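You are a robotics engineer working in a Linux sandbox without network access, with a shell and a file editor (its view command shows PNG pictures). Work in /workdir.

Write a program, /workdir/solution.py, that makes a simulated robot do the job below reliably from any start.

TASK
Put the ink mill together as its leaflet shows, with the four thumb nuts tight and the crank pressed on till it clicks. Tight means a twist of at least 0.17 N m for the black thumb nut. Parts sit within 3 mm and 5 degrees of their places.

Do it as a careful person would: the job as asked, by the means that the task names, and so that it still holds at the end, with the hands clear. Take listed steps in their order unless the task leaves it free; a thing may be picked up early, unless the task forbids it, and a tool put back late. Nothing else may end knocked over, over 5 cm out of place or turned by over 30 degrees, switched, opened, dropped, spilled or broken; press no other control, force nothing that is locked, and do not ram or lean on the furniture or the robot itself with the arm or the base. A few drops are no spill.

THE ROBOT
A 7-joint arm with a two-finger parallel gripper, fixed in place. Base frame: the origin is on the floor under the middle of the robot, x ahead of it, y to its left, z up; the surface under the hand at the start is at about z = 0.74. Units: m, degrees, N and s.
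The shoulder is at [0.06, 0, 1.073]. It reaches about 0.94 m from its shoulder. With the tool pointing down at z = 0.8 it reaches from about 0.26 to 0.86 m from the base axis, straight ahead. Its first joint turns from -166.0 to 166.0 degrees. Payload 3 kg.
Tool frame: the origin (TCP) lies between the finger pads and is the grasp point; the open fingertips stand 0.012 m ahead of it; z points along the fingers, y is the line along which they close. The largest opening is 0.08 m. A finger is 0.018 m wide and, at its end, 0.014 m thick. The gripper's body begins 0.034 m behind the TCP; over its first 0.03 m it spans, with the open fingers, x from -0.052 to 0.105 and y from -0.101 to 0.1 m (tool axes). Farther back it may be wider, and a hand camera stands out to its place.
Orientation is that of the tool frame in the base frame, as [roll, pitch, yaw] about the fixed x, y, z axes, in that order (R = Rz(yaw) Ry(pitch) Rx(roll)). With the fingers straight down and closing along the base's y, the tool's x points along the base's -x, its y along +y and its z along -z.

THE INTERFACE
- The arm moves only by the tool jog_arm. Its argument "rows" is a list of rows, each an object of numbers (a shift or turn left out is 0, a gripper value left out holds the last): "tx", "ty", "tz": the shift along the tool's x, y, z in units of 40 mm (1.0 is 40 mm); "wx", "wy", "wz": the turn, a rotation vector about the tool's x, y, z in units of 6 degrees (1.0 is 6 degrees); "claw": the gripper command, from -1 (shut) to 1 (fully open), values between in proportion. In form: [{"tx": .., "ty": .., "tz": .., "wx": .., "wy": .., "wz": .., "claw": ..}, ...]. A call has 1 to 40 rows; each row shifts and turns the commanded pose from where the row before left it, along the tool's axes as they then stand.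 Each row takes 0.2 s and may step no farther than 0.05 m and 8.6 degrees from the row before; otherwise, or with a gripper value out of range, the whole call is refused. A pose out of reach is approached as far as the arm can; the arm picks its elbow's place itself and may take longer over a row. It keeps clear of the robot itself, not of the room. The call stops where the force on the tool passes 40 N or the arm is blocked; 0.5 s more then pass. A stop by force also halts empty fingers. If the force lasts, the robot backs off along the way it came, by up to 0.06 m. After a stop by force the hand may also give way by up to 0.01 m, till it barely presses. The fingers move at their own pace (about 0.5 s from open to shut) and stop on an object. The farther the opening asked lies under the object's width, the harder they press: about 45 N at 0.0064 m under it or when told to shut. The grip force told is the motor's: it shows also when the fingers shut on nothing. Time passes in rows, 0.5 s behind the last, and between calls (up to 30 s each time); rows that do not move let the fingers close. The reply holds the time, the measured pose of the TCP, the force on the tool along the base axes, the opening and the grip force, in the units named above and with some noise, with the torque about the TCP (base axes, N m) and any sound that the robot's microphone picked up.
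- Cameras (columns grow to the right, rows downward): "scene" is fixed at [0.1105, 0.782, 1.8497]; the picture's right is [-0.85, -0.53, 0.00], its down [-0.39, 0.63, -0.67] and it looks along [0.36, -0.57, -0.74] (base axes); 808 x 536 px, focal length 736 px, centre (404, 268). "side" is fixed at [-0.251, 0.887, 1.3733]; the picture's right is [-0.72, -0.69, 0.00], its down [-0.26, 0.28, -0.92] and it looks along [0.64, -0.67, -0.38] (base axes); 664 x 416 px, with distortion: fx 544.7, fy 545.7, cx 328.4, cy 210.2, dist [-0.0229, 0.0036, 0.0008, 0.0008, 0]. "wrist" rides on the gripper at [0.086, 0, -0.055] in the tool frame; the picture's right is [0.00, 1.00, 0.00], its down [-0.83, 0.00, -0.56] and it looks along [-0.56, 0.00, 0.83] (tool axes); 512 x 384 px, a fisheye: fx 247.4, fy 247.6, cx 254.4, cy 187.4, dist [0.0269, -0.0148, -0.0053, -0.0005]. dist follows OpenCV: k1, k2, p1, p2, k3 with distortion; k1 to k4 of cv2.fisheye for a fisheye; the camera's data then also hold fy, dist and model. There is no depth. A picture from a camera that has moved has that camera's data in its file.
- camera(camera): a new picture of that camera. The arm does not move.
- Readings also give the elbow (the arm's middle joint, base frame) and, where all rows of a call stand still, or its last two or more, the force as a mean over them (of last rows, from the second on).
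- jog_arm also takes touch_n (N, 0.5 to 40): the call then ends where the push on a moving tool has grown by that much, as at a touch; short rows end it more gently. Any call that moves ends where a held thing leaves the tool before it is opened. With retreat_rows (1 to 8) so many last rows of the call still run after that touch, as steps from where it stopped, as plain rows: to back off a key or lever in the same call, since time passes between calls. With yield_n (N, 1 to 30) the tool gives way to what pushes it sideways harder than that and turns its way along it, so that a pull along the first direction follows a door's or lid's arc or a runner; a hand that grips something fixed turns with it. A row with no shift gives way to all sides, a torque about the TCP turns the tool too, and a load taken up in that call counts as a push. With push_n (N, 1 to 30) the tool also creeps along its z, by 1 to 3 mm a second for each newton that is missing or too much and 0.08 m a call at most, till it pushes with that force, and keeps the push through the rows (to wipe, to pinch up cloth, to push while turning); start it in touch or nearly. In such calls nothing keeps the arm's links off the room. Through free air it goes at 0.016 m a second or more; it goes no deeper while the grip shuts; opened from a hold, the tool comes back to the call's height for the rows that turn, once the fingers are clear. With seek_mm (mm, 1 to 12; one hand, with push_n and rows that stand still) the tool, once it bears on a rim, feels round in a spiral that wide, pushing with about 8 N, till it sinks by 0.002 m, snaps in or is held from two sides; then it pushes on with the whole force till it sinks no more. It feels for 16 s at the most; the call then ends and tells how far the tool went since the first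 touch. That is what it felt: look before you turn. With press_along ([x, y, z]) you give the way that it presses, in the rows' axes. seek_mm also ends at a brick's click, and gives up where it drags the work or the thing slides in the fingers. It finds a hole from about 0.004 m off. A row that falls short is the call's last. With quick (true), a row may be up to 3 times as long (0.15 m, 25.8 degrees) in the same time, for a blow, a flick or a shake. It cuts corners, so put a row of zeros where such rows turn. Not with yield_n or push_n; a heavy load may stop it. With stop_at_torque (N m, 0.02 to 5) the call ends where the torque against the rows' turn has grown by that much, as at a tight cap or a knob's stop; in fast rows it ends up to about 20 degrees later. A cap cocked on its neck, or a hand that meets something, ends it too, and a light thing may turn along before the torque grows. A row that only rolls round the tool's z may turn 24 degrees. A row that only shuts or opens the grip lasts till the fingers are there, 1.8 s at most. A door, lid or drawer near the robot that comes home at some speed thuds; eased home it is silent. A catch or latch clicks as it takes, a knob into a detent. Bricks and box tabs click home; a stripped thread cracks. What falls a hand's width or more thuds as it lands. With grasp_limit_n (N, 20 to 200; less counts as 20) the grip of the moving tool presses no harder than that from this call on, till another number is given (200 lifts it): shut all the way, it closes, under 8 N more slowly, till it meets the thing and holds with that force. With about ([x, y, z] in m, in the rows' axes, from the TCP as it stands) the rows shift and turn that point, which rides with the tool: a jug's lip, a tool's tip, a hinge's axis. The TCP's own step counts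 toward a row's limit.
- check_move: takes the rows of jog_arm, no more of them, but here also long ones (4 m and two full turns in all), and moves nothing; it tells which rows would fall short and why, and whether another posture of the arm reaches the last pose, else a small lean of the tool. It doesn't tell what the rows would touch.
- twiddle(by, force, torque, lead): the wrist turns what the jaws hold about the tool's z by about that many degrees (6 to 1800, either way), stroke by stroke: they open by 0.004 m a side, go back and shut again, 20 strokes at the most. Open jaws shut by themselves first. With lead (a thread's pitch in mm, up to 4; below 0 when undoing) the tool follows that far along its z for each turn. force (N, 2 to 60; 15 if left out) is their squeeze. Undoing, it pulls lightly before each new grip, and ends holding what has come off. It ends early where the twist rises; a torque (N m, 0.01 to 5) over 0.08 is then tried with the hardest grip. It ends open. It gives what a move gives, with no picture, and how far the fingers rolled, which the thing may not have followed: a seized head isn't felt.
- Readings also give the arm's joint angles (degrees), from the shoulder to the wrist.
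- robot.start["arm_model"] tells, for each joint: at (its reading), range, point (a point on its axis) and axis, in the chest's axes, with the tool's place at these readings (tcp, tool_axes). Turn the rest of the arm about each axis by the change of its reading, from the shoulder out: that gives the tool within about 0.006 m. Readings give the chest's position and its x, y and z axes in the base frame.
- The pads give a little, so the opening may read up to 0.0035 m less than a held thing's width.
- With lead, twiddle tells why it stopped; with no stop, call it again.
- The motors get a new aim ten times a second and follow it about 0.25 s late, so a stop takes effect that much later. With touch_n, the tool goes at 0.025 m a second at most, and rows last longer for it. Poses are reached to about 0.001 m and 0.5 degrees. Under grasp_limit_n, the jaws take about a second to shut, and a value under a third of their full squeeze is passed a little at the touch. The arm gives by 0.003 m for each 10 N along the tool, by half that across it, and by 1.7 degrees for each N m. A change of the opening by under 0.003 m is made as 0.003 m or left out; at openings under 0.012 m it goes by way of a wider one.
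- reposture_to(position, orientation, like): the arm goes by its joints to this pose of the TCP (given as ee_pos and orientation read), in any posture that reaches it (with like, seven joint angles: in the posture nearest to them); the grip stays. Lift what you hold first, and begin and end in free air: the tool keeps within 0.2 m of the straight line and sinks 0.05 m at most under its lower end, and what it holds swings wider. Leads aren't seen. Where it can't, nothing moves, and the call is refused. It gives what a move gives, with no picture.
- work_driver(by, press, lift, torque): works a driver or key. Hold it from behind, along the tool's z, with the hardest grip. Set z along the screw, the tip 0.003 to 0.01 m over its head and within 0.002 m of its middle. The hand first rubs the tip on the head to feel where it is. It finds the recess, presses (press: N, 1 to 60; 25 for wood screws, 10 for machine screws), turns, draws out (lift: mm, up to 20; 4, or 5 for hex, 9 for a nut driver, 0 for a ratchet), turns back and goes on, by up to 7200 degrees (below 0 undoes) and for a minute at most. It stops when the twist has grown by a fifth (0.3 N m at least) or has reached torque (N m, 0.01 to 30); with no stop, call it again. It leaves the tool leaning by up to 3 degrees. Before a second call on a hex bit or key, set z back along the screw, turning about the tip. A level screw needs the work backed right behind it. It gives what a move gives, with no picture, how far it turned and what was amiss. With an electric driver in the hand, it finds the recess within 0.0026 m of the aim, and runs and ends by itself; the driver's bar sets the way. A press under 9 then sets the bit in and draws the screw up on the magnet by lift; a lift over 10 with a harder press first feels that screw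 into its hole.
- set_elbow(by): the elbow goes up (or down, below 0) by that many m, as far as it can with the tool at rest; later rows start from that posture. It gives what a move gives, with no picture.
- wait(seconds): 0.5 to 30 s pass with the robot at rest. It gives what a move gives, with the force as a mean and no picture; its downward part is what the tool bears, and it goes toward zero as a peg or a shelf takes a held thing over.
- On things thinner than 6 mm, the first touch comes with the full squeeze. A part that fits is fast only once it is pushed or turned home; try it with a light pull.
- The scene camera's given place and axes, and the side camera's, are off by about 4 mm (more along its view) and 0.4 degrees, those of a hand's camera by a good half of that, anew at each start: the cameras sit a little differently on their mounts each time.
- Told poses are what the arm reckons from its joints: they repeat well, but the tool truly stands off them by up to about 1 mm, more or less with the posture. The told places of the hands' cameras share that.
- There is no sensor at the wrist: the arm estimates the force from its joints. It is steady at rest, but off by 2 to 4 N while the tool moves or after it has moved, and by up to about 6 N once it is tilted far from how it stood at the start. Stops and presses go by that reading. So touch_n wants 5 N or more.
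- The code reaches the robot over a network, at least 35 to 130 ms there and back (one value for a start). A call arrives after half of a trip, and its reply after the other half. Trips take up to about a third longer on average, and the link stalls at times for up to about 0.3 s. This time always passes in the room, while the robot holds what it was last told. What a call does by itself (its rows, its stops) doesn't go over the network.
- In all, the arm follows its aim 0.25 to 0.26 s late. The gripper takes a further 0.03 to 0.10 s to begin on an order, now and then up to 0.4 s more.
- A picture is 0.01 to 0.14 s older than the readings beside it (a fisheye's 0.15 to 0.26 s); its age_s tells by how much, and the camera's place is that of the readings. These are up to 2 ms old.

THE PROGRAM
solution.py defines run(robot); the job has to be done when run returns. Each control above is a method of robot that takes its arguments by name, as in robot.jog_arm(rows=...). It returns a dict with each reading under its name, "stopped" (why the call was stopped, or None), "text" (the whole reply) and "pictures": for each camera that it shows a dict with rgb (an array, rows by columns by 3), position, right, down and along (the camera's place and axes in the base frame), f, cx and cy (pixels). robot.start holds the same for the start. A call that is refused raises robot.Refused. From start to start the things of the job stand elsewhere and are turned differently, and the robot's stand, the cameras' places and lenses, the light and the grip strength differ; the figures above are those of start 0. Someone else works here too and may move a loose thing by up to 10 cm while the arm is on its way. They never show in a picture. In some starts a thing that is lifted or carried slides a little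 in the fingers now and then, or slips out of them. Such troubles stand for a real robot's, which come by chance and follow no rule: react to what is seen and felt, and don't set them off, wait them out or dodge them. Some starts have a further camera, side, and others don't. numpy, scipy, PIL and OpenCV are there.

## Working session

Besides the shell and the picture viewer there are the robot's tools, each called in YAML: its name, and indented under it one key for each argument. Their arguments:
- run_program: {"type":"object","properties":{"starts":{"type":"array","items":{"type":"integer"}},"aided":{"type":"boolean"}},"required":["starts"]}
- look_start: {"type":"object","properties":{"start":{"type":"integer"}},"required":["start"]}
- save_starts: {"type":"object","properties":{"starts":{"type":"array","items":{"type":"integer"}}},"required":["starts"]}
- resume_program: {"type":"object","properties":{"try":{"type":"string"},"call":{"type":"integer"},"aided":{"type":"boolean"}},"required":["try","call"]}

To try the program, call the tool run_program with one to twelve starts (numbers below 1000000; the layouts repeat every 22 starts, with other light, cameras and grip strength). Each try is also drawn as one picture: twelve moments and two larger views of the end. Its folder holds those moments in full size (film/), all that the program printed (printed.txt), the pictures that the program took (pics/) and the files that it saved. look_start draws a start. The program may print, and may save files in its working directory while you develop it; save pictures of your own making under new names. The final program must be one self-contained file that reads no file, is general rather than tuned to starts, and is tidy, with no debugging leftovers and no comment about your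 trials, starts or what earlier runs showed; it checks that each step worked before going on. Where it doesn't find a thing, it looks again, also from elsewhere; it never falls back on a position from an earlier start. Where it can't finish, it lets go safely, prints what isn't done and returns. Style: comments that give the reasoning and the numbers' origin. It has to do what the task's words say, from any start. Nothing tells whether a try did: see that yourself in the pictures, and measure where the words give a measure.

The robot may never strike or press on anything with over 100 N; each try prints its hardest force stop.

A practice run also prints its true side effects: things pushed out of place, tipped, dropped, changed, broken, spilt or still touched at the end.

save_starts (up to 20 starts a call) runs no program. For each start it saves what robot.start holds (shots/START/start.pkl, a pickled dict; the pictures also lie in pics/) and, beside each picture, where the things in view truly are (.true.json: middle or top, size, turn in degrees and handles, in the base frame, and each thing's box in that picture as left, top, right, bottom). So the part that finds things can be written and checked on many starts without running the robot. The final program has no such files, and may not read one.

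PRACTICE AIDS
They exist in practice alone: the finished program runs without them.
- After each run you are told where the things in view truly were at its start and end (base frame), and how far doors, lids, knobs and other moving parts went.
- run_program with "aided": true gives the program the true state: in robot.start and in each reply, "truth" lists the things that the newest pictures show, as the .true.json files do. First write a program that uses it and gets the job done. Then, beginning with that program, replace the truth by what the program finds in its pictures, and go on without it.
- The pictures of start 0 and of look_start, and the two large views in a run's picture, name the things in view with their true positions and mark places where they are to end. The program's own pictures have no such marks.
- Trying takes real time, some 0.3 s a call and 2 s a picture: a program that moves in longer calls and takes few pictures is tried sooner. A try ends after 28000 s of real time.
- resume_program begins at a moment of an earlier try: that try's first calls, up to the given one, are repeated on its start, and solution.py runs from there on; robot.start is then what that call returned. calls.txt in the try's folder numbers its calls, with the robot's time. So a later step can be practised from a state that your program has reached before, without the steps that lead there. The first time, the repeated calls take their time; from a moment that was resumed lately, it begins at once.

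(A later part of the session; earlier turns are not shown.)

```bash
cd /workdir/dev && cat p5_plan.py
```

```text
# ---------------------------------------------------------------- planning

WORK_AREA = 0.5  # round the frame; the neighbour's things stand beyond it
AMPLE = 12 * MM  # room for the hand that covers the errors of the arm and of the pictures
RELEASE = 3 * MM  # how far each finger backs off a seated part
TALLEST = 0.135  # the finished mill (115 mm) and some air
HOVER = 0.055  # over a grip: the fingertips clear the part and the camera is near it
LINE_UP = 18  # mm before its narrow fit, where a part stops to be looked at: room for a slide

# Plans are weighed by cost. One point is 7 mm less room than the 10 mm that
# are wanted, or 10 degrees of skew, or 33 degrees of lean.
DETOUR = 5.0  # taking a part twice

# Manners of gripping: by how many degrees the line of closing is turned and
# tilted off the part's own, and by how many mm the hand stays back. The bolder
# ones are for the rim of the arm's reach, and are only tried above a cost.
SQUARE = [(0, 0, 0)]
SKEWED = [(0, 0, 7), (0, 0, 11), (0, 0, 19), *sorted({
    (k * twist, j * tilt, back) for j in SIDES for k in SIDES for twist, tilt, back in (
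        (0, 8, 0), (0, 16, 0), (0, 24, 0), (0, 32, 0), (15, 0, 0), (15, 12, 0), (15, 24, 0),
        (30, 0, 0), (30, 12, 0), (15, 0, 17), (30, 0, 17))})]
SHALLOW = [(twist, tilt, 7) for twist in range(-30, 31, 6) for tilt in range(-28, 29, 4)]
MANNERS = ((SQUARE, 0), (SKEWED, 3.5), (SHALLOW, 2 * DETOUR))


@dataclasses.dataclass(eq=False)
class Part:
    kind: Kind
    T: np.ndarray
    mark: float = 1.0
    known: bool = True  # there is no doubt what it is and which way round it lies
    studied: bool = False  # it has been looked at from close by
    surveyed: bool = False  # so has what stands round it
    fitted: bool = False  # it is in the mill, or isn't to be moved at all
    jams: int = 0  # how often it wouldn't go in with its present grip
    faults: int = 0  # how often it was seen to sit badly in the mill
    detours: int = 0  # how often it was put down, upright, for a new grip
    failed: list = dataclasses.field(default_factory=list)  # grips that didn't work


@dataclasses.dataclass(eq=False)
class Seat:
    """A part's place in the mill's axes, and how it goes in."""
    kind: Kind
    at: tuple  # mm
    entry: float  # mm before that place, where the narrow fit begins
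    turns: tuple = (pose(), turn(EZ, 180))  # the turns of the part that are all the same
    way: tuple = (0, 0, -1)
    short: float = 0.0  # mm before that place, where the fingers have to let go
    proud: float = 0.0  # mm before that place, from where it is screwed or clicked home
    tilt: float = 21.0  # the most that the tool may lean there

    def poses(self, frame):
        return [frame @ pose(np.array(self.at) * MM) @ R for R in self.turns]

    def before(self, frame, mm):
        """The shift from the seat to so many mm before it."""
        return pose(-mm * MM * frame[:3, :3] @ self.way)


@dataclasses.dataclass
class Plan:
    part: Part
    cost: float
    grip: np.ndarray  # the tool's pose at the part
    width: float
    opening: float
    in_hand: np.ndarray  # the part's pose in the tool's axes, once the jaws have squared it
    goal: np.ndarray = None  # the part's pose when it is let go
    rest: np.ndarray = None  # where it then lies on the table; None if the goal is its seat


def leaflet_steps():
    """The seats in the order of the leaflet. The nuts are done up crosswise."""
    rolls = tuple(turn(EY, a) for a in range(-40, 41, 10))
    spins = tuple(turn(EZ, a) for a in range(0, 360, 30))
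    return [
        # Lower down a wall hides the dish from the camera; the fingers meet the ribs round it.
        Seat(DISH, (-PITCH, 0, BASE_TOP), 22, short=0.5),
        *[Seat(BLOCK, (x, k * WALL_Y, SLOT_FLOOR), WALL_TOP - SLOT_FLOOR)
          for k in SIDES for x in (PITCH, 0, -PITCH)],
        *[Seat(ROLLER, (x, 0, AXLE_Z), 14, rolls) for x in (PITCH, -PITCH)],
        Seat(DRIVE, (0, 0, AXLE_Z), 14, rolls),
        Seat(BAR, (0, -WALL_Y, WALL_TOP), STUD_TOP - WALL_TOP),
        Seat(BAR, (0, WALL_Y, WALL_TOP), STUD_TOP - WALL_TOP, short=10.5),  # a finger meets the gears
        *[Seat(NUT, (j * STUD_X, k * WALL_Y, BAR_TOP), STUD_TOP - BAR_TOP, spins, proud=7, tilt=4)
          for j, k in ((-1, -1), (1, 1), (1, -1), (-1, 1))],
        Seat(HOPPER, (PITCH / 2, 0, BAR_TOP), 10),
        Seat(GUARD, (0, GUARD_Y, BASE_TOP), 20, (pose(),), short=10),  # a finger meets the bar
        Seat(CRANK, (0, -68, AXLE_Z), 15, (ON_END, inv(ON_END), pose()), way=(0, 1, 0), proud=7),
    ]


def cheapest(plans):
    return min(filter(None, plans), key=lambda plan: plan.cost, default=None)


def on_pads(kind, in_hand, depth, slope):
    """Whether both pads lie that deep on skin that slopes toward the hand by less than `slope`."""
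    skin, normals = apply(in_hand, kind.skin), kind.normals @ in_hand[:3, :3].T
    facing = normals[(np.abs(skin[:, 0]) < 0.009) & (skin[:, 2] < FINGERTIP - depth)
                     & (normals[:, 2] > -slope), 1]
    return np.any(facing > 0.6) and np.any(facing < -0.6)


def releases(plan):
    """Ways to let a held part go over the table: the cost, its pose then, and its pose at rest.

    Near the table the hand can't lean far. So a part that is being stood up
    may be let go a little early and a little high, to topple the rest of the way.
    """
    kind, y, hand = plan.part.kind, plan.grip[:3, 1], hand_shape(plan.opening).corners
    level = unit(y * (1, 1, 0))
    held = turn(cross(y, level), angle(y, level)) @ plan.grip @ plan.in_hand
    for low, below, above in kind.rests_about(held, level):
        rest = kind.on_table(turn(level, low) @ held)
        if min(below, above) < 4 or angle((rest @ inv(plan.in_hand))[:3, 2], -EZ) > 95:
            continue
        for early in range(-35, 36, 5):
            if -0.75 * below <= early <= 0.75 * above:
                goal = kind.on_table(about(apply(rest, kind.centre), turn(level, early)) @ rest)
                T = goal @ inv(plan.in_hand)
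                lean, least = angle(T[:3, 2], -EZ), TABLE_Z + np.where(hand[:, 2] < 0, 5, 0.5) * MM
                drop = max(0, np.max(least - apply(T, hand)[:, 2]))
                if drop < 0.01 and lean < 61:
                    cost = 0.11 * kind.tilt(rest) + 0.004 * early ** 2 + 0.3 * drop / MM + 0.01 * lean
                    yield cost, raised(goal, drop), rest


class Bench:
    """What is known to stand on the table, and the ways of the hand between it."""

    def __init__(self, frame, leaflet):
        self.frame, self.leaflet = Part(FRAME, frame, fitted=True), Part(LEAFLET, leaflet, fitted=True)
        self.parts, self.edges = [self.frame, self.leaflet], []
        # Cells of 1 cm that may hold something unknown, such as the neighbour's
        # things. A cell is struck out once the table has been seen through it.
        cells = np.mgrid[-0.7:0.7:0.01, -0.7:0.7:0.01, 0.008:0.13:0.01].reshape(3, -1).T
        cells = apply(frame, cells)
        self.cells = cells[np.linalg.norm(cells[:, :2] - SHOULDER[:2], axis=1) < 1.0]
        self.doubted = np.zeros(len(self.cells), bool)  # it was seen, and not clear
        self.excused = np.zeros(len(self.cells), bool)  # it was seen against a known thing

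    def cover(self, but=None):
        return [(p.kind.shape, p.T) for p in self.parts if p is not but]

    def loose(self, kind=None, known=None):
        """The parts that aren't fitted yet, the likeliest first."""
        return sorted((p for p in self.parts if not p.fitted
                       and kind in (None, p.kind) and known in (None, p.known)), key=lambda p: -p.mark)

    def on_mill(self, part):
        """Whether some of the part lies over the frame's base."""
        points = apply(inv(self.frame.T) @ part.T, part.kind.points) * (1, 1, 0)
        return FRAME.shape.depth(points + (0, 0, MM)).max() > 0

    def is_far(self, T):
        return np.linalg.norm((T - self.frame.T)[:2, 3]) > WORK_AREA

    def inside_edges(self, points, walls=False):
        """How far the points keep from the table's edges. Any but the robot's own may be a wall."""
        return min((-apply(inv(edge), points)[..., 0].max() for edge in self.edges
                    if not walls or apply(inv(edge), SHOULDER)[0] < 0), default=np.inf)

    def carve(self, view):
        grid = view.grid(4)
        known = covered(view, view.on_level(grid.reshape(-1, 2), TABLE_Z), self.cover(), 5 * MM)
        known = cv2.resize(np.float32(known).reshape(grid.shape[:2]), tuple(view.size)) > 0
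        clear = cv2.erode(np.uint8(colour_maps(view)["table"]), np.ones((2, 2), np.uint8)) > 0
        pixels = view.project(self.cells)
        seen = view.inside(pixels) & shows(view, "open", pixels)
        u, v = np.clip(np.rint(pixels).astype(int), 0, view.size - 1).T
        keep = ~(seen & clear[v, u] & ~known[v, u])
        self.cells, self.doubted = self.cells[keep], (self.doubted | seen)[keep]
        self.excused = (self.excused | seen & known[v, u])[keep]

    def room(self, T, opening, but=None):
        """How far hand and forearm keep from the table, the walls and the known things, up to AMPLE."""
        hand, back = hand_shape(round(opening, 3)), inv(T)
        corners, (elbow, wrist) = apply(T, hand.corners), posture(T)[:2]
        way = unit(elbow - wrist)

        def away(points):
            off = points - wrist - np.outer(np.maximum((points - wrist) @ way, 0), way)
            return np.minimum(-hand.depth(apply(back, points)), np.linalg.norm(off, axis=1) - FOREARM_RADIUS)

        # The fingertips have to come near the table; the rest should keep off it.
        least = min(AMPLE, corners[hand.corners[:, 2] < 0, 2].min() - TABLE_Z - 3 * MM,
                    self.inside_edges(corners, walls=True),
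                    min(wrist[2] - TABLE_Z, self.inside_edges(wrist, walls=True)) - FOREARM_RADIUS)
        parts = [part for part in self.parts if part is not but]
        for part, far in zip(parts, away(np.array([apply(p.T, p.kind.middle) for p in parts]))):
            margin = 5 * MM * (part is self.leaflet)  # its top is seen from afar only
            if least > max(far - part.kind.radius - margin, 0):
                points = apply(part.T, part.kind.points[::4 if part is self.leaflet else 1])
                points = points[points[:, 2] > corners[:, 2].min() - AMPLE]
                least = min(least, away(points).min(initial=1) - margin)
        return least

    def hits(self, T, opening):
        """How many of the cells that may hold something unknown lie in the hand at T."""
        cells = self.cells[self.doubted & ~self.excused]
        cells = cells[np.abs(cells - T[:3, 3]).max(1) < 0.2]
        return np.sum(hand_shape(round(opening, 3)).depth(apply(inv(T), cells)) > -3 * MM)

    def cost(self, T, opening, but=None, least=1.5 * MM):
        """What speaks against having the hand at T; infinite where it can't be there.

        A few doubtful cells may be shadows, but 15 of them are worth a detour,
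        and fewer once a grip on this part has failed.
        """
        if not within_reach(T) or (room := self.room(T, opening, but)) < least:
            return np.inf
        hits = self.hits(T, opening) * (1 + len(but.failed if but else ()))
        return 0.15 * max(0, 10 - room / MM) + 0.5 * hits ** 0.85 + 0.5 * (not within_reach(T, -1))

    def grip(self, part, hold, T, back):
        """The grip on a hold with the tool turned as in T and drawn back by so many mm, or None."""
        kind, (at, axis, width) = part.kind, hold
        at, line, y = apply(part.T, at), part.T[:3, :3] @ axis, T[:3, 1]
        line = line * np.sign(line @ y)
        skew, level = angle(line, y), abs(y[2]) < 0.01
        if skew > 41:
            return None
        squared = about(at, turn(cross(line, y), skew)) @ part.T
        # A leaning fingertip reaches lower with its corner, so the hand stays higher.
        higher = level * (FINGERTIP * (-T[2, 2] - 1) + 0.009 * abs(T[2, 0]))
        T = raised(pose(at, T[:3, :3]), higher) @ shift(z=-back * MM)
        if (not all(within_reach(raised(T, up)) for up in (0.01, HOVER))
                or any(alike(T, B, 0.015, 15) for B in part.failed)):
            return None
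        skin = apply(inv(T) @ part.T, kind.skin)
        between = skin[(np.abs(skin[:, 0]) < 0.01) & (skin[:, 2] < FINGERTIP)
                       & (np.abs(skin[:, 1]) < width / 2 + 0.012), 1]
        needed = width if skew < 1 else 2 * np.abs(between).max(initial=width / 2)
        for play in (7 * MM, 4 * MM, 2.5 * MM):
            opening = round(min(max(needed + 2 * play, 0.013), 0.08), 3)
            hand, depth = hand_shape(opening), min(3 * MM, width)
            low = apply(T, hand.corners[hand.corners[:, 2] > 0])[:, 2].min()
            grip = T @ shift(z=max(TABLE_Z + 2 * MM - low, 0) / T[2, 2])
            lying, in_hand = inv(grip) @ part.T, inv(grip) @ squared
            # A round thing that is held above its middle would be squeezed out.
            if not (on_pads(kind, lying, depth, 1) and on_pads(kind, in_hand, depth, 0.1)):
                continue
            # The dish's shape is solid, so a finger inside its thin wall isn't tested.
            if width > 3 * MM and hand.depth(apply(lying, kind.points)).max() > -MM:
                continue
            cost = self.cost(grip, opening, part) + 0.1 * (7 - play / MM)
            if cost < np.inf:
                if level and skew > 3 and any(overlap(kind, squared, *c, 0) for c in self.cover(part)):
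                    return None
                cost += 0.03 * angle(T[:3, 2], -EZ) + 0.1 * skew + 0.2 * back
                return Plan(part, cost, grip, width, opening, in_hand)
        return None

    def grips(self, part, manner):
        """The ways to take a part where it lies.

        The hand may always lean about the line of closing. With a skew that
        line is also turned or tilted, and the part gives way as the jaws shut.
        """
        found = []
        for rank, hold in enumerate(part.kind.holds):
            line = part.T[:3, :3] @ hold[1]
            if abs(line[2]) > 0.75:
                continue
            all_round = part.kind in (NUT, HOPPER) and not hold[0][:2].any() and abs(part.T[2, 2]) > 0.9
            for side, (twist, tilt, back), lean in itertools.product(SIDES, manner, range(-60, 61, 10)):
                if twist and all_round:
                    continue
                y = apply(turn(EZ, twist), unit(side * line * (1, 1, 0)))
                T = turn(y, lean) @ pose(R=np.array([cross(y, -EZ), y, -EZ]).T) @ turn(EX, tilt)
                if plan := self.grip(part, hold, T, back):
                    plan.cost += 0.3 * (rank > 0 and not all_round)
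                    # Held at a slant, the hopper shows the camera only one of its holes.
                    plan.cost += part.kind is HOPPER and np.abs(hold[1]).max() < 0.99
                    found.append(plan)
        return found

    def direct(self, seat, grips):
        """The best grip that also suits the seat, or None."""
        best, frame = None, self.frame.T
        for plan, goal in itertools.product(grips, seat.poses(frame)):
            T = seat.before(frame, seat.short) @ goal @ inv(plan.in_hand)
            lean = angle(T[:3, 2], -EZ)
            cost = plan.cost + 0.06 * lean
            if lean > seat.tilt or plan.width < 0.01 or (best and cost >= best.cost):
                continue
            # A nut has to turn about the tool's axis, and the hand has most
            # room for that with its camera on the robot's side.
            if seat.kind is NUT and (np.hypot(*plan.in_hand[:2, 3]) > 2.5 * MM or abs(polar(T)[5]) > 31):
                continue
            if seat.kind is CRANK and np.linalg.norm(plan.in_hand[:3, 3]) > 0.03:
                continue  # only a hold on the hub pushes it straight
            cost += max(self.cost(seat.before(frame, mm) @ T, plan.width + 2 * RELEASE, plan.part, MM / 2)
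                        for mm in (0, seat.entry + LINE_UP - seat.short))
            if cost < (best.cost if best else np.inf):
                best = dataclasses.replace(plan, cost=cost, goal=goal, rest=None)
        return best

    def free_spots(self, part):
        """Places on bare table at a handy distance, the roomiest first."""
        bearing = heading(self.frame.T[:3, 3] - SHOULDER)
        spots = np.array([from_polar((r, bearing + a, TABLE_Z, 0, 0, 0))[:3, 3]
                          for r in np.arange(0.40, 0.73, 0.02) for a in range(-40, 41, 2)])
        taken = [apply(p.T, p.kind.points[::5]) for p in self.parts if p is not part]
        taken = np.concatenate([*taken, self.cells[self.cells[:, 2] < TABLE_Z + 0.01]])
        free = cKDTree(taken[:, :2]).query(spots[:, :2])[0] - part.kind.radius
        # The hand reaches 0.11 m sideways, from 4 cm up.
        roomy = cKDTree(taken[taken[:, 2] > TABLE_Z + 0.04, :2]).query(spots[:, :2])[0] - 0.08
        merit = (np.minimum(np.minimum(free, roomy), 0.05)
                 - 0.03 * np.linalg.norm(spots - part.T[:3, 3], axis=1))
        return [spots[k] for k in np.argsort(-merit) if free[k] > 0.01][:24:6]

    def aside(self, seat, grips):
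        """The best way to put a part down on a free spot, upright or nearer to it; or None.

        If it can, it is left turned as in its seat, so that the next grip suits both.
        """
        if not grips:
            return None
        best, part = None, grips[0].part
        ways = sorted(((plan.cost + cost + DETOUR * (1 + part.detours), plan, goal, rest)
                       for plan in grips for cost, goal, rest in releases(plan)), key=lambda w: w[0])
        wanted = [T[:3, :3] for T in seat.poses(self.frame.T)] if seat.kind is part.kind else []
        for (least, plan, goal, rest), spot, yaw in itertools.product(
                ways[:60], self.free_spots(part), range(0, 360, 30)):
            if best and least >= best.cost:
                break
            there = shift(*spot[:2]) @ turn(EZ, yaw) @ shift(*-apply(rest, part.kind.middle)[:2])
            goal, rest = there @ goal, there @ rest
            cost = least + 0.001 * min(yaw, 360 - yaw) + 0.25 * min(
                (3 - np.sum(R * rest[:3, :3]) for R in wanted), default=0)
            if not best or cost < best.cost:
                cost += self.cost(goal @ inv(plan.in_hand), plan.opening, part)
                if cost < (best.cost if best else np.inf):
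                    best = dataclasses.replace(plan, cost=cost, goal=goal, rest=rest)
        return best

    def plan(self, parts, seat, near=None):
        """Takes one of the parts straight to the seat if that is handy, else to a better place first.

        Grips `near` the given one are preferred, so that the hand doesn't waver.
        """
        best = None
        for manner, above in MANNERS:
            if best and best.cost < above:
                break
            grips = [self.grips(part, manner) for part in parts]
            for plan in itertools.chain(*grips):
                plan.cost += near is not None and not alike(plan.grip, near, 0.015, 12)
            fitting = [plan for plan in itertools.chain(*grips) if plan.part.kind is seat.kind]
            best = cheapest([best, self.direct(seat, sorted(fitting, key=lambda plan: plan.cost))])
            if not best or best.cost > DETOUR:
                best = cheapest([best, *(self.aside(seat, some) for some in grips)])
        return best

    def make_way(self, part, seat):
        """A plan to move a neighbour that keeps the hand from the part, or None."""
        plans = []
        for other in self.loose(known=True):
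            apart = np.linalg.norm((other.T - part.T)[:2, 3]) - other.kind.radius - part.kind.radius
            if other is not part and apart < 0.08:
                self.parts.remove(other)
                freed = self.grips(part, SQUARE) or self.grips(part, SKEWED)
                self.parts.append(other)
                if freed:
                    plans.append(self.plan([other], seat))
        return cheapest(plans)

    def above(self, T, spins):
        """Free poses 0.21 m over a place, or as near to it as the arm gets: one for each spin."""
        far, bearing = polar(T)[:2]
        for spin in spins:
            for pull in (0, 0.05, 0.1, 0.15):
                T = from_polar((np.clip(far, 0.32, 0.77) - pull, bearing, TABLE_Z + 0.21, 0, 0, spin))
                if self.cost(T, 0.08, least=0.01) < np.inf:
                    yield T
                    break

    def overlooks(self, spin):
        """Free poses for views of the whole work area, which overlap by about half."""
        for x, y in ((0, 0), (0, 1), (-1, 1), (-1, 0), (-1, -1), (0, -1)):
            yield from self.above(self.frame.T @ shift(0.25 * x - 0.02, 0.27 * y), [spin])

    def viewpoints(self, part):
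        """Free poses from which the camera sees a part close up: broadside, and then at a slant."""
        x, y, _ = apply(part.T, part.kind.middle)
        top = apply(part.T, part.kind.shape.corners)[:, 2].max()
        for turns in ((90, 270), (30, 150, 210, 330)):
            stops = []
            for a, up, pull in itertools.product(turns, (0.05, 0.09, 0.14), np.arange(0, 0.25, 0.04)):
                T = shift(x, y, top + up) @ turn(EZ, heading(part.T[:3, 0]) + a) @ shift(-0.035) @ DOWN
                T = from_polar(polar(T) - (pull, 0, 0, 0, 0, 0))
                stops.append((self.cost(T, 0.08, least=0.01) + 20 * (up + pull), T))
            cost, T = min(stops, key=lambda stop: stop[0])
            if cost < np.inf:
                yield T

    def route(self, A, B, opening, held=None):
        """Rows from A to B: up, across in an arc round the robot, and down; or None.

        The way is drawn in toward the robot or raised till it has room. `held` is a plan.
        """
        load = apply(held.in_hand, held.part.kind.shape.corners) if held else np.zeros((1, 3))
        hang = max(FINGERTIP, *(np.max(T[2, 3] - apply(T, load)[:, 2]) for T in (A, B)))
        a, b, best = polar(A), polar(B), None
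        tries = [(0, 0)] if alike(A, B, 0.03, 20) else []
        tries += [(TABLE_Z + TALLEST + hang + more, pull)
                  for more in (0, 0.06) for pull in (0, 0.06, 0.12, 0.2)]
        for height, pull in tries:
            stops = []
            if height:
                tops = [eased(np.r_[x[:2], max(height, min(a[2], b[2])), x[3:]]) for x in (a, b)]
                inner = [np.r_[max(x[0] - pull, min(x[0], 0.4)), x[1:]] for x in tops]
                stops = [tops[0], *inner, tops[1]]
            poses = curved(a, *stops, b)
            room = AMPLE
            for T in poses[:-1]:
                if T[2, 3] > height - MM:
                    room = min(room, self.room(T, opening, held and held.part),
                               -LEAFLET.shape.depth(apply(inv(self.leaflet.T) @ T, load)).max(),
                               1 if within_reach(T, 1) else -1)
            if not best or room > best[0]:
                best = room, poses
            if room >= AMPLE:
                break
        return [*best[1], B] if best[0] > 0 else None
```

```bash
cd /workdir/dev && sed -n 1,290p p6_job.py
```

```text
# ---------------------------------------------------------------- the job

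OVERHEAD = 0.32  # over the table: the hand is clear of the leaflet, the tallest thing
ROUND = (-90, 0, 90, 180)  # spins of the hand that take its camera round a place
TRIES = 16  # for one seat; standing a fallen part up may take several
SEATED = 2.3 * MM  # the 3 mm that the task allows, less what a picture is good to
TIGHT = 0.17  # N m, by the task
PRESS = 30  # N: the most that a push fit takes, by the task
LEAD, THREAD = 1.0 * MM, 6 * 360  # a nut sinks 1 mm a turn and has 6 mm to go

# More spreads for `fit`.
AS_TAKEN = (1.5 * MM, 0.5 * MM, 1 * MM, 0.005, 0.005, 0.01)  # in the tool's axes
SLID = (5 * MM, 0.5 * MM, 5 * MM, 0.015, 0.2, 0.02)  # the pads fix all but three freedoms
NEARLY_THERE = (2 * MM, 2 * MM, 1.5 * MM, 0.003, 0.003, 0.005)  # the arm's own errors
IN_SEAT = (1 * MM, 1 * MM, 3 * MM, 0.03, 0.03, 0.03)  # in the mill's axes
ON_AXLE = (1.5 * MM, 3 * MM, 1.5 * MM, 0.03, 0.3, 0.03)


class Trouble(Exception):
    """A step didn't work."""


class Job:
    def __init__(self, robot):
        self.robot, self.arm = robot, Arm(robot)
        self.camera = inv(self.arm.T) @ View(robot.start["pictures"]["wrist"]).told
        self.mount, self.tint, self.bench = pose(), None, None
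        self.hold = None  # the plan by which a part is held
        self.hold_width, self.as_taken = 0.0, None  # the jaws' width and the part's pose in them at first

    # ------------------------------------------------------------ looking and going

    def view(self, picture):
        view = View(picture, self.mount, self.tint)
        view.tool = view.told @ inv(self.camera)
        view.cover = [(hand_shape(round(self.arm.width, 3), False), view.tool)]
        return view

    def picture(self, camera="wrist"):
        return self.robot.camera(camera=camera)["pictures"][camera]

    def look(self):
        return self.view(self.picture())

    def look_from(self, stops):
        """Views from those of the poses that the empty hand can get to."""
        views = []
        for T in stops:
            with contextlib.suppress(Trouble):
                self.go(T, 0.08)
                views.append(self.look())
        return views

    def go(self, T, opening=None):
        """Takes the hand to T, over and round everything on the table.

        It goes slowly, by feel, where something unknown may stand or has just stopped it.
        """
        arm, bench = self.arm, self.bench
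        for stops in range(2):
            if not alike(arm.T, T, 0.03, 20):
                arm.raise_elbow()
            width = max(arm.width, opening or 0)
            if (poses := bench.route(arm.T, T, width, self.hold)) is None:
                raise Trouble("there is no free way for the hand")
            wary = stops or bench.is_far(T) or bench.hits(T, width) > 5
            arrived = arm.follow(poses, opening, **(WARY if wary else {}))
            self.check_grip()
            if arrived or alike(arm.T, T, 5 * MM, 3):
                return
            if "left the tool" not in arm.text:
                arm.untangle()
        raise Trouble("the arm was stopped on its way")

    # ------------------------------------------------------------ finding the parts

    def overviews(self):
        """Pictures of the whole table: those of the start, then new ones."""
        yield View(self.robot.start["pictures"]["scene"])
        yield self.view(self.robot.start["pictures"]["wrist"])
        for bearing in (0, -30, 30, -55, 55):
            self.arm.swing(0.45, bearing, OVERHEAD, **WARY)
            yield self.look()
            yield View(self.picture("scene"))

    def locate(self):
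        """Finds the frame and the leaflet, calibrates the hand's camera and finds the parts."""
        for view in self.overviews():
            for _, _, frame in detect([FRAME], [view], [])[:1]:
                self.arm.swing(*polar(frame @ DOWN)[:2], OVERHEAD)
                if pictures := self.circle():
                    wide = self.look_from(self.bench.overlooks(0))
                    self.tint = np.median([table_tint(v) for v in wide], axis=0)
                    views, bench = [self.view(p) for p in pictures] + wide, self.bench
                    bench.edges = table_edges(views, self.tint, bench.frame.T, bench.cover())
                    note("edges", [apply(inv(self.bench.frame.T), e[:3, 3])[:2] for e in self.bench.edges])  #DEV
                    self.take_stock(views)
                    return bench.carve(View(self.robot.start["pictures"]["scene"]))
        raise Trouble("the frame and its leaflet aren't to be seen")

    def circle(self):
        """Pictures from four sides of the frame under the hand, if they show it and its leaflet."""
        for mark, _, frame in detect([FRAME], [self.look()], [])[:1]:
            note("from above", mark, polar(frame @ DOWN)[:2], polar(self.arm.T)[:2])  #DEV
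            pictures = []
            for spin in ROUND:
                self.arm.swing(*polar(frame @ DOWN)[:2], 0.15, spin)
                pictures.append(self.picture())
            hands = [self.view(p).cover for p in pictures]
            # From afar the frame looks much the same when it is turned end for end.
            turned = about(apply(frame, FRAME.middle), turn(EZ, 180)) @ frame
            mount, frame, support = max((calibrate(pictures, T, hands) for T in (frame, turned)),
                                        key=lambda found: found[2])
            note("calibrated", numbers(mount), support)  #DEV
            if support > 0.45:
                self.mount = mount
                leaflet, support = find_leaflet([self.view(p) for p in pictures], frame)
                note("leaflet", support, (inv(frame) @ leaflet)[:2, 3])  #DEV
                if support > 0.6:
                    self.bench = Bench(frame, leaflet)
                    return pictures
        return []

    def take_stock(self, views, fallen=False, on_mill=None):
        """Strikes out loose parts that are gone from their places and looks for those that lack.

        The kind `on_mill` is sought on top of the mill as well.
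        """
        bench = self.bench
        for part in bench.loose():
            cover = bench.cover(part)
            sights = {v: part.kind.likeness(v, part.T, cover) for v in views
                      if np.linalg.norm(v.eye - part.T[:3, 3]) < 0.35}
            shares = {v: share for v, (share, seen) in sights.items() if seen > 0.6}
            # A long part that has been pushed along itself still shows in half of its old place.
            if (max(shares.values(), default=1) < 0.7
                    and examine(part.kind, list(shares), part.T, cover)[1] < 0.6 * LIKELY):
                note("gone", part.kind.name, part.mark, list(shares.values()), apply(inv(bench.frame.T), part.T[:3, 3]))  #DEV
                bench.parts.remove(part)
        sure = [p for p in bench.parts if p.known or p.mark > SURE]
        lacking = [kind for kind, n in WANTED.items() if sum(p.kind is kind for p in sure) < n]
        cover = [(p.kind.shape, p.T) for p in sure]
        finds = detect(lacking, views, cover, fallen)
        if on_mill in lacking and views:
            finds += detect_on_mill(on_mill, views, bench.frame.T, cover)
        for mark, kind, T in finds:
            note("found", kind.name, mark, apply(inv(bench.frame.T), T[:3, 3]), kind.tilt(T))  #DEV
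            rivals = [p for p in bench.loose() if overlap(kind, T, p.kind.shape, p.T)]
            if bench.inside_edges(apply(T, kind.middle)) < 0.025:
                continue  # the table's bright edge looks like a bar
            if mark > max([SURE if bench.is_far(T) else LIKELY] + [p.mark for p in rivals]):
                # From above both sides of the guard look alike; only one has the gears' recess.
                known = mark > SURE and not fallen and kind is not GUARD
                bench.parts = [p for p in bench.parts if p not in rivals] + [Part(kind, T, mark, known)]
        for view in views:
            bench.carve(view)

    def study(self, part):
        """Settles the doubt about a find by close views; a false one is struck out."""
        views, cover = self.look_from(self.bench.viewpoints(part)), self.bench.cover(part)
        before = part.mark
        part.T, part.mark = identify(part.kind, views, part.T, cover)
        for k, view in enumerate(views): sketch(f"study{k}", view, [(part.kind.shape, part.T)], cover)  #DEV
        note("studied", part.kind.name, part.mark, part.kind.tilt(part.T), part.T[2, :3])  #DEV
        part.studied, part.known = True, part.mark > 0.9 * SURE or before > SURE
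        if part.mark < LIKELY:
            self.bench.parts.remove(part)

    def look_below(self):
        self.take_stock(self.look_from(self.bench.above(self.arm.T, [0])), fallen=True)

    def find(self, kind, number):
        """Sees to it that so many loose parts of a kind are known, if they can be found.

        It looks all over the table and the mill before it makes do with a doubtful one.
        """
        bench = self.bench

        def lacking():
            return max(0, number - len(bench.loose(kind, known=True)))

        for stops, on_mill in ((None, None), (bench.overlooks(0), None),
                               (bench.above(bench.frame.T, ROUND), kind),
                               (bench.overlooks(180), None), (bench.overlooks(90), None)):
            if stops and lacking():
                self.take_stock(self.look_from(stops), True, on_mill)
            for part in [p for p in bench.loose(kind, known=False) if not p.studied][:3]:
                if lacking():
                    self.study(part)
        for part in bench.loose(kind, known=False)[:lacking()]:
            part.known = True

    def miss(self, part, why):
        """Gives up what was known of a part's place and looks for it anew."""
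        note("MISS", why)  #DEV
        self.hold = None
        self.bench.parts.remove(part)
        number = len(self.bench.loose(part.kind, known=True)) + 1
        self.look_below()
        self.find(part.kind, number)
        raise Trouble(why)

    # ------------------------------------------------------------ taking a part

    def choose(self, seat):
        """A plan for the part that goes into the seat most easily, or for one that hems it in."""
        bench, kind = self.bench, seat.kind
        self.find(kind, 1)
        left = WANTED[kind] - sum(p.kind is kind and p.fitted for p in bench.parts)
        parts = bench.loose(kind, known=True)[:left]
        if not parts:
            raise Trouble("none is to be seen")
        # One that has fallen against the mill would be in the others' way.
        plan = bench.plan([p for p in parts if bench.on_mill(p)], seat) or bench.plan(parts, seat)
        if plan and not plan.part.surveyed and (plan.cost > 0.7 * DETOUR or plan.part.failed):
            # What stands close by looks larger than it is, till it has been seen from all sides.
            plan.part.surveyed = True
            note("survey", plan.cost, bench.hits(plan.grip, plan.opening))  #DEV
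            self.take_stock(self.look_from(bench.above(plan.part.T, ROUND)))
            return self.choose(seat)
        if plan := plan or bench.make_way(parts[0], seat):
            return plan
        self.miss(parts[0], "the hand can't get at it")  # a new look may show it otherwise

    def approach(self, seat, plan):
        """Hovers over the part and looks, till the planned grip is right under the hand."""
        part, studied = plan.part, False
        for _ in range(5):
            hover = raised(plan.grip, HOVER)
            self.go(hover, plan.opening)
            view, cover = self.look(), self.bench.cover(part)
            T, mark = examine(part.kind, [view], part.T, cover, WIDE)
            # Parallel edges can catch a fit, so it also starts a little nearer and farther.
            ahead = 2.5 * MM * unit((T[:3, 3] - view.eye) * (1, 1, 0))
            T, mark = max((examine(part.kind, [view], pose(k * ahead) @ T, cover, (3, 2, 2))
                           for k in (0, -1, 1)), key=lambda found: found[1])
            note("close look", part.kind.name, mark, numbers(inv(part.T) @ T))  #DEV
            sketch("near", view, [(part.kind.shape, T)], cover)  #DEV
            if mark < 0.6 * LIKELY:
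                self.miss(part, "it isn't where it was")
            clear = studied or mark > 0.9 * SURE and len(part.failed) % 2 == 0
            if mark > LIKELY:
                part.T, part.mark = T, mark
            if not clear:
                self.study(part)
                studied = True
            self.take_stock([view])
            plan = part in self.bench.parts and self.bench.plan([part], seat, near=plan.grip)
            if not plan:
                raise Trouble("the hand can't get at it")
            if clear and alike(raised(plan.grip, HOVER), hover, 0.013, 12):
                return plan
        raise Trouble("it can't be made out")

    def seize(self, plan):
        """Goes down from above a grip and shuts the jaws on the part."""
        arm = self.arm
        note("take", plan.cost, plan.rest is None, plan.width, plan.opening, polar(plan.grip), "skew", gap(plan.grip @ plan.in_hand, plan.part.T)[1], plan.in_hand[:3, 3] / MM)  #DEV
        arm.move(raised(plan.grip, HOVER - 0.01), opening=plan.opening)
        blocked = not arm.feel(plan.grip, 0.005) and arm.T[2, 3] > plan.grip[2, 3] + 3 * MM
        if not blocked:
            arm.grip(0)
        note("gripped", arm.width, numbers(inv(plan.grip) @ arm.T))  #DEV
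        # The pads give by up to 3.5 mm; a skewed part keeps the jaws a little wider.
        widest = max(plan.width + 3 * MM, plan.opening - 6 * MM)
        if blocked or not max(plan.width - 4 * MM, MM) < arm.width < widest:
            arm.grip(plan.opening)
            arm.move(raised(plan.grip, HOVER))
            raise Trouble("the fingers don't get hold of it")
        in_hand = inv(arm.T) @ plan.grip @ plan.in_hand
        in_hand[1, 3] = plan.in_hand[1, 3]  # the jaws have centred it
        self.hold = dataclasses.replace(plan, cost=0, grip=arm.T, in_hand=in_hand)
        self.hold_width, self.as_taken = arm.width, in_hand

    def check_grip(self):
        if self.hold and self.arm.width < max(self.hold_width - 6 * MM, 0.4 * self.hold_width):
            self.miss(self.hold.part, "it slipped out of the fingers")

    def check_hold(self, view):
        """Measures how the part sits in the jaws, where it may have slid. Tells whether that is clear."""
        self.check_grip()
        part, cover = self.hold.part, self.bench.cover(self.hold.part)

        def tried(in_hand, spread, reaches):
            T, support = fit(part.kind.shape, [view], view.tool @ in_hand,
                             spread, reaches, cover, view.tool)
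            # Colours count for little here: the part is in the hand's shadow.
            support *= min(1, 0.7 + 0.4 * part.kind.likeness(view, T, cover)[0])
```

```bash
cd /workdir/dev && sed -n 291,580p p6_job.py
```

```text
            # A fit that lies in one of the pads, or not between them, has caught the wrong edges.
            outside = not on_pads(part.kind, inv(view.tool) @ T, 0, 1)
            aside = abs((inv(view.tool) @ T - self.as_taken)[1, 3])
            return support - 0.1 * max(0, aside / MM - 1.5) - 0.3 * outside, T

        mark, T = tried(self.hold.in_hand, AS_TAKEN, (4, 3, 2))
        if mark < 0.85:
            slides = [shift(x * MM, 0, z * MM) @ turn(EY, a) @ self.as_taken
                      for x in (0, -7, 7) for z in (0, 6, 12) for a in (0, -15, 15)]
            if part.kind is HOPPER:  # its round rim can also roll between the pads
                slides += [self.hold.in_hand @ turn(EZ, a) for a in range(-16, 17, 4)]
            found = [tried(slide, SLID, (10, 6, 4, 3, 2)) for slide in (self.hold.in_hand, *slides)]
            # Of fits that are about as good, the one that has slid least is the likeliest.
            other, slid = max(found, key=lambda f: f[0] - 0.004 / MM * np.linalg.norm(
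                (inv(view.tool) @ f[1] @ inv(self.as_taken))[:3, 3]))
            # More freedom always fits a little better. But after a jam a slide is to be expected.
            note("or slid", mark, other, numbers(inv(view.tool) @ slid @ inv(self.hold.in_hand)), "SLID" * bool(other > max(mark + (0.04 if part.jams else 0.12), 0.5)))  #DEV
            if other > max(mark + (0.04 if part.jams else 0.12), 0.5):
                mark, T = other, slid
        note("in hand", self.arm.width, mark, numbers(inv(view.tool) @ T @ inv(self.hold.in_hand)))  #DEV
        part.T, self.hold.in_hand = T, inv(view.tool) @ T
        sketch("held", view, [(part.kind.shape, T)], cover)  #DEV
        return mark > 0.5

    # ------------------------------------------------------------ putting it down

    def let_go(self, opening):
        """Opens and backs out along the fingers, since these may reach in under the part."""
        self.hold.part.T, self.hold = self.arm.T @ self.hold.in_hand, None
        self.arm.grip(opening)
        self.arm.move(self.arm.T @ shift(z=-0.045), 0.01)

    def put_down(self, plan):
        """Sets the held part on the table as planned, by feel."""
        part, arm = plan.part, self.arm
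        self.go(raised(plan.goal @ inv(self.hold.in_hand), 0.03))
        self.check_hold(self.look())
        T = plan.goal @ inv(self.hold.in_hand)
        spare = apply(T, hand_shape(plan.opening).corners)[:, 2].min() - TABLE_Z
        arm.feel(raised(T, -min(spare, 0.004)), 0.003)
        self.check_grip()
        self.let_go(plan.opening)
        part.T, part.jams, part.failed = plan.rest, 0, []
        self.study(part)
        part.detours += part.kind.tilt(part.T) < 20

    def frame_in(self, view):
        """The frame's pose as this picture has it, which takes in the arm's own errors here."""
        bench = self.bench
        T, support = fit(FRAME.shape, [view], bench.frame.T, NEARLY_THERE, NARROW,
                         bench.cover(bench.frame), pose(view.tool[:3, 3]))
        note("frame", support, numbers(inv(bench.frame.T) @ T))  #DEV
        return T if support > 0.4 else bench.frame.T

    def line_up(self, seat, goal):
        """Brings the held part before its seat. Gives the seat's pose as it is seen from there."""
        bench, place = self.bench, goal
        before = seat.before(bench.frame.T, seat.entry + LINE_UP)
        for _ in range(3):
            self.go(before @ place @ inv(self.hold.in_hand))
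            view = self.look()
            clear = self.check_hold(view)
            place = self.frame_in(view) @ inv(bench.frame.T) @ goal
            if clear and alike(before @ place @ inv(self.hold.in_hand), self.arm.T, 3 * MM, 2):
                break
            if not (clear and bench.direct(seat, [self.hold])):
                self.hold.part.jams += 1
                raise Trouble("it has slid in the fingers")
        return place

    def ease_in(self, seat, place):
        """Moves the held part into its seat by feel. Tells whether it went as far as it should."""
        arm, frame = self.arm, self.bench.frame.T
        way, home = frame[:3, :3] @ seat.way, place @ inv(self.hold.in_hand)

        def left():
            return way @ (home - arm.T)[:3, 3] / MM - seat.short

        mouth, arm.clicks = seat.before(frame, seat.entry + 2.5) @ home, 0
        if arm.feel(mouth) or left() < seat.entry - seat.short + 4.5:
            arm.settle(mouth)
            arm.feel(seat.before(frame, seat.short or -2) @ home, 0.003)
            note("felt", left(), numbers(inv(home) @ arm.T), arm.force)  #DEV
            self.check_grip()
            if left() > max(2, seat.proud + 1):
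                arm.press(way, PRESS if seat.kind is CRANK else 8, seek_mm=3)
                note("sought", left(), numbers(inv(home) @ arm.T), arm.force)  #DEV
        self.check_grip()
        # A part that is in its narrow fit can't be far aside, and it sinks the last bit by itself.
        aside = np.linalg.norm(cross(way, (home - arm.T)[:3, 3]))
        return left() < max(seat.proud + 2, 3.5) and aside < 6 * MM

    def is_fast(self, seat):
        """Tries the held part with a light pull."""
        start = self.arm.T
        free = self.arm.feel(seat.before(self.bench.frame.T, 5) @ start, MM, 8)
        self.arm.move(start, 0.002)
        self.check_grip()
        note("pulled", free)  #DEV
        return not free

    def click(self, seat):
        """Presses the crank home. Tells whether it was heard to click, or else holds against a pull."""
        for reach in (3, 2, 2):
            if not self.arm.clicks:
                self.arm.press(self.bench.frame.T[:3, :3] @ seat.way, PRESS, seek_mm=reach)
                self.check_grip()
        return self.arm.clicks > 0 or self.is_fast(seat)

    def screw(self, seat, place):
        """Runs the nut that is held on its stud down, stroke by stroke. Tells whether it holds."""
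        arm, nut, opening = self.arm, self.hold.part, self.hold.width + 2 * RELEASE

        def over(spin, left):
            """The tool over the nut's hold while the nut has so many degrees left to go."""
            T = raised(place, NUT.holds[0][0][2] + (max(left, 0) / 360 + 0.5) * LEAD)
            return from_polar((*polar(T @ DOWN)[:3], 0, 0, spin))

        def free(spin):
            return self.bench.room(over(spin, 0), opening, nut) > 1.5 * MM

        def regrip(width):
            """Goes back for a new stroke, and follows the thread to half a stroke ahead of the nut."""
            arm.grip(opening)
            arm.roll(polar(arm.T)[5] - first)
            arm.move(over(first, left - (first - last) / 2), 0.005)
            arm.grip(width)
            if arm.width < self.hold_width - 1.5 * MM:
                self.miss(nut, "it fell off its stud")

        def mean_twist(width):
            """Each move leaves the reading off by some 0.1 N m, so it is taken after many short ones."""
            regrip(width)
            twists = []
            for _ in range(20):
                arm.roll(min(5, (first - last) / 20))
                twists.append(arm.twist)
            note("twists", width, np.mean(twists[4:]), np.array(twists).round(2))  #DEV
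            return np.mean(twists[4:])

        first = max(itertools.takewhile(free, range(0, 171, 10)), default=30)
        last = min(itertools.takewhile(free, range(0, -91, -10)), default=-30)
        # The thread is started before the nut is let go. It may sit off the tool's axis till then.
        stroke = np.arange(7, max(polar(arm.T)[5] - last, 10), 7)
        arm.follow([about(place[:3, 3], turn(EZ, -a)) @ arm.T for a in stroke])
        left = THREAD - stroke[-1]
        while left > 0:
            regrip(self.hold_width - 2 * MM)  # about 20 N
            arm.roll(min(first - last, left), 20 if left > 0.15 * THREAD else 8)
            left -= first - last
        # With the hardest grip the pads slip well over the twist that is asked for, and before the
        # thread strips. The same stroke with open jaws tells what the reading is without a load.
        for _ in range(8):
            idle = mean_twist(opening)
            if mean_twist(0) - idle > TIGHT:
                return True
        print("A thumb nut may not be tight.")
        return self.is_fast(seat)

    def fasten(self, seat, place):
        if seat.kind is NUT:
            return self.screw(seat, place)
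        return seat.kind is not CRANK or self.click(seat)

    def seated(self, part, seat, goal, views):
        """How much of the part these views show in or over its seat, and by how far it stands out."""
        bench, frame = self.bench, self.bench.frame.T
        for view in views:  # the part is judged against the frame in the same picture
            view.T = frame @ inv(self.frame_in(view)) @ view.T
        # The crank swings down on its axle once it is let go.
        spread, swings = (ON_AXLE, range(-90, 91, 30)) if part.kind is CRANK else (IN_SEAT, [None])
        axes, found = pose(goal[:3, 3], frame[:3, :3]), []
        for mm, swing in itertools.product(np.arange(0, seat.entry + 4, 4), swings):
            T = seat.before(frame, mm) @ (goal if swing is None else axes @ turn(EY, swing))
            T, support = fit(part.kind.shape, views, T, spread, NARROW, bench.cover(part), axes)
            out = (frame[:3, :3] @ seat.way) @ (goal - T)[:3, 3]
            found.append((support - 0.1 * (out > SEATED), out, T))
        support, out, part.T = max(found, key=lambda f: f[0])
        note("seated", support, out / MM, part.kind.likeness(views[0], part.T, bench.cover(part)), numbers(inv(goal) @ part.T), "PROUD" * bool(out > SEATED))  #DEV
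        sketch("in", views[0], [(part.kind.shape, part.T)], bench.cover(part))  #DEV
        return support, out

    def inspect(self, part, seat, goal):
        """Whether the part is seen to sit right down. A doubt is settled from two more sides."""
        support, out = self.seated(part, seat, goal, [self.look()])
        if (support < 0.6 or out > SEATED) and (views := self.look_from(self.bench.viewpoints(part))):
            support, out = self.seated(part, seat, goal, views)
        return support > 0.5 and out < SEATED

    def put_in(self, seat, goal):
        """Puts the held part into its seat and checks it. One that sits badly is taken out again."""
        part, arm, frame = self.hold.part, self.arm, self.bench.frame.T
        place = self.line_up(seat, goal)
        home = self.ease_in(seat, place) and self.fasten(seat, place)
        while home:
            again = dataclasses.replace(self.hold, grip=arm.T, opening=self.hold.width + 2 * RELEASE)
            self.let_go(again.opening)
            if part.kind is CRANK:
                self.robot.wait(seconds=5)  # till it has stopped swinging
            part.faults += not (good := self.inspect(part, seat, goal))
            if good or part.faults > 3:
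                if not good:
                    print(f"The {part.kind.name} feels home but doesn't look it.")
                part.fitted = True
                part.T = part.T if part.kind is CRANK else goal
                return
            self.go(raised(again.grip, HOVER), again.opening)
            self.seize(dataclasses.replace(again, in_hand=inv(again.grip) @ part.T))
            home = seat.proud > 0 and self.is_fast(seat) and self.fasten(seat, place)
        arm.move(seat.before(frame, seat.entry + 8) @ arm.T, 0.004)
        part.jams += 1
        raise Trouble("it doesn't go in")

    def fell_in(self, seat):
        """Whether a part that slipped has dropped right into the seat, and needs nothing more."""
        for part, goal in itertools.product(self.bench.loose(seat.kind), seat.poses(self.bench.frame.T)):
            if not seat.proud and overlap(seat.kind, part.T, seat.kind.shape, goal, 0.4):
                if self.inspect(part, seat, goal):
                    part.T, part.fitted = goal, True
                return part.fitted
        return False

    def fill(self, seat):
        """Gets a part into the seat, by way of a better place on the table where that is needed."""
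        bench, why, idle = self.bench, "it took too many tries", 0
        for _ in range(TRIES):
            plan = None
            try:
                if not self.hold:
                    if self.fell_in(seat):
                        return
                    plan = self.choose(seat)
                    plan = self.approach(seat, plan)
                    self.seize(plan)
                    self.arm.move(raised(self.arm.T, 0.04), 0.012)
                    self.check_hold(self.look())
                part = self.hold.part
                if part.kind is seat.kind and part.jams < 2 and (
                        direct := bench.direct(seat, [self.hold])):
                    return self.put_in(seat, direct.goal)
                self.set_aside(seat)
            except (Trouble, self.robot.Refused) as trouble:
                note("TROUBLE", trouble)  #DEV
                why = trouble
                if plan and not self.hold:
                    plan.part.failed.append(plan.grip)
                idle += not (plan or self.hold)  # there wasn't even a plan to try
                if idle > 3:
                    break
        raise Trouble(f"{seat.kind.name}: {why}")

    def set_aside(self, seat):
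        """Puts the held part on a free spot, or else back where it was taken from."""
        back = self.hold.goal if self.hold.rest is not None else self.hold.grip @ self.hold.in_hand
        self.put_down(self.bench.aside(seat, [self.hold])
                      or dataclasses.replace(self.hold, goal=back, rest=back))

    def withdraw(self, seat):
        """Puts down what is still held and takes the hand well clear of the mill."""
        with contextlib.suppress(Trouble, self.robot.Refused):
            if self.hold:
                self.set_aside(seat)
        with contextlib.suppress(Trouble, self.robot.Refused):
            if self.hold:  # it is lowered where it is, till it bears on something
                self.arm.feel(raised(self.arm.T, TABLE_Z + 0.015 - self.arm.T[2, 3]))
                self.let_go(self.hold.opening)
            if self.bench:
                self.go(from_polar((0.45, polar(self.arm.T)[1], TABLE_Z + 0.28, 0, 0, 0)), 0.08)


def run(robot):
    robot = Logged(robot)  #DEV
    job, steps = Job(robot), leaflet_steps()
    if experiment(job, steps):  #DEV
        return  #DEV
    try:
        if not restore(job, steps):  #DEV
            job.locate()  #UNDENT
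        while steps:
            store(job, 19 - len(steps))  #DEV
            job.fill(steps[0])
            steps.pop(0)
    except (Trouble, robot.Refused) as trouble:
        print(f"Stopped ({trouble}). Not fitted:", ", ".join(seat.kind.name for seat in steps))
    job.withdraw(steps[0] if steps else None)
```

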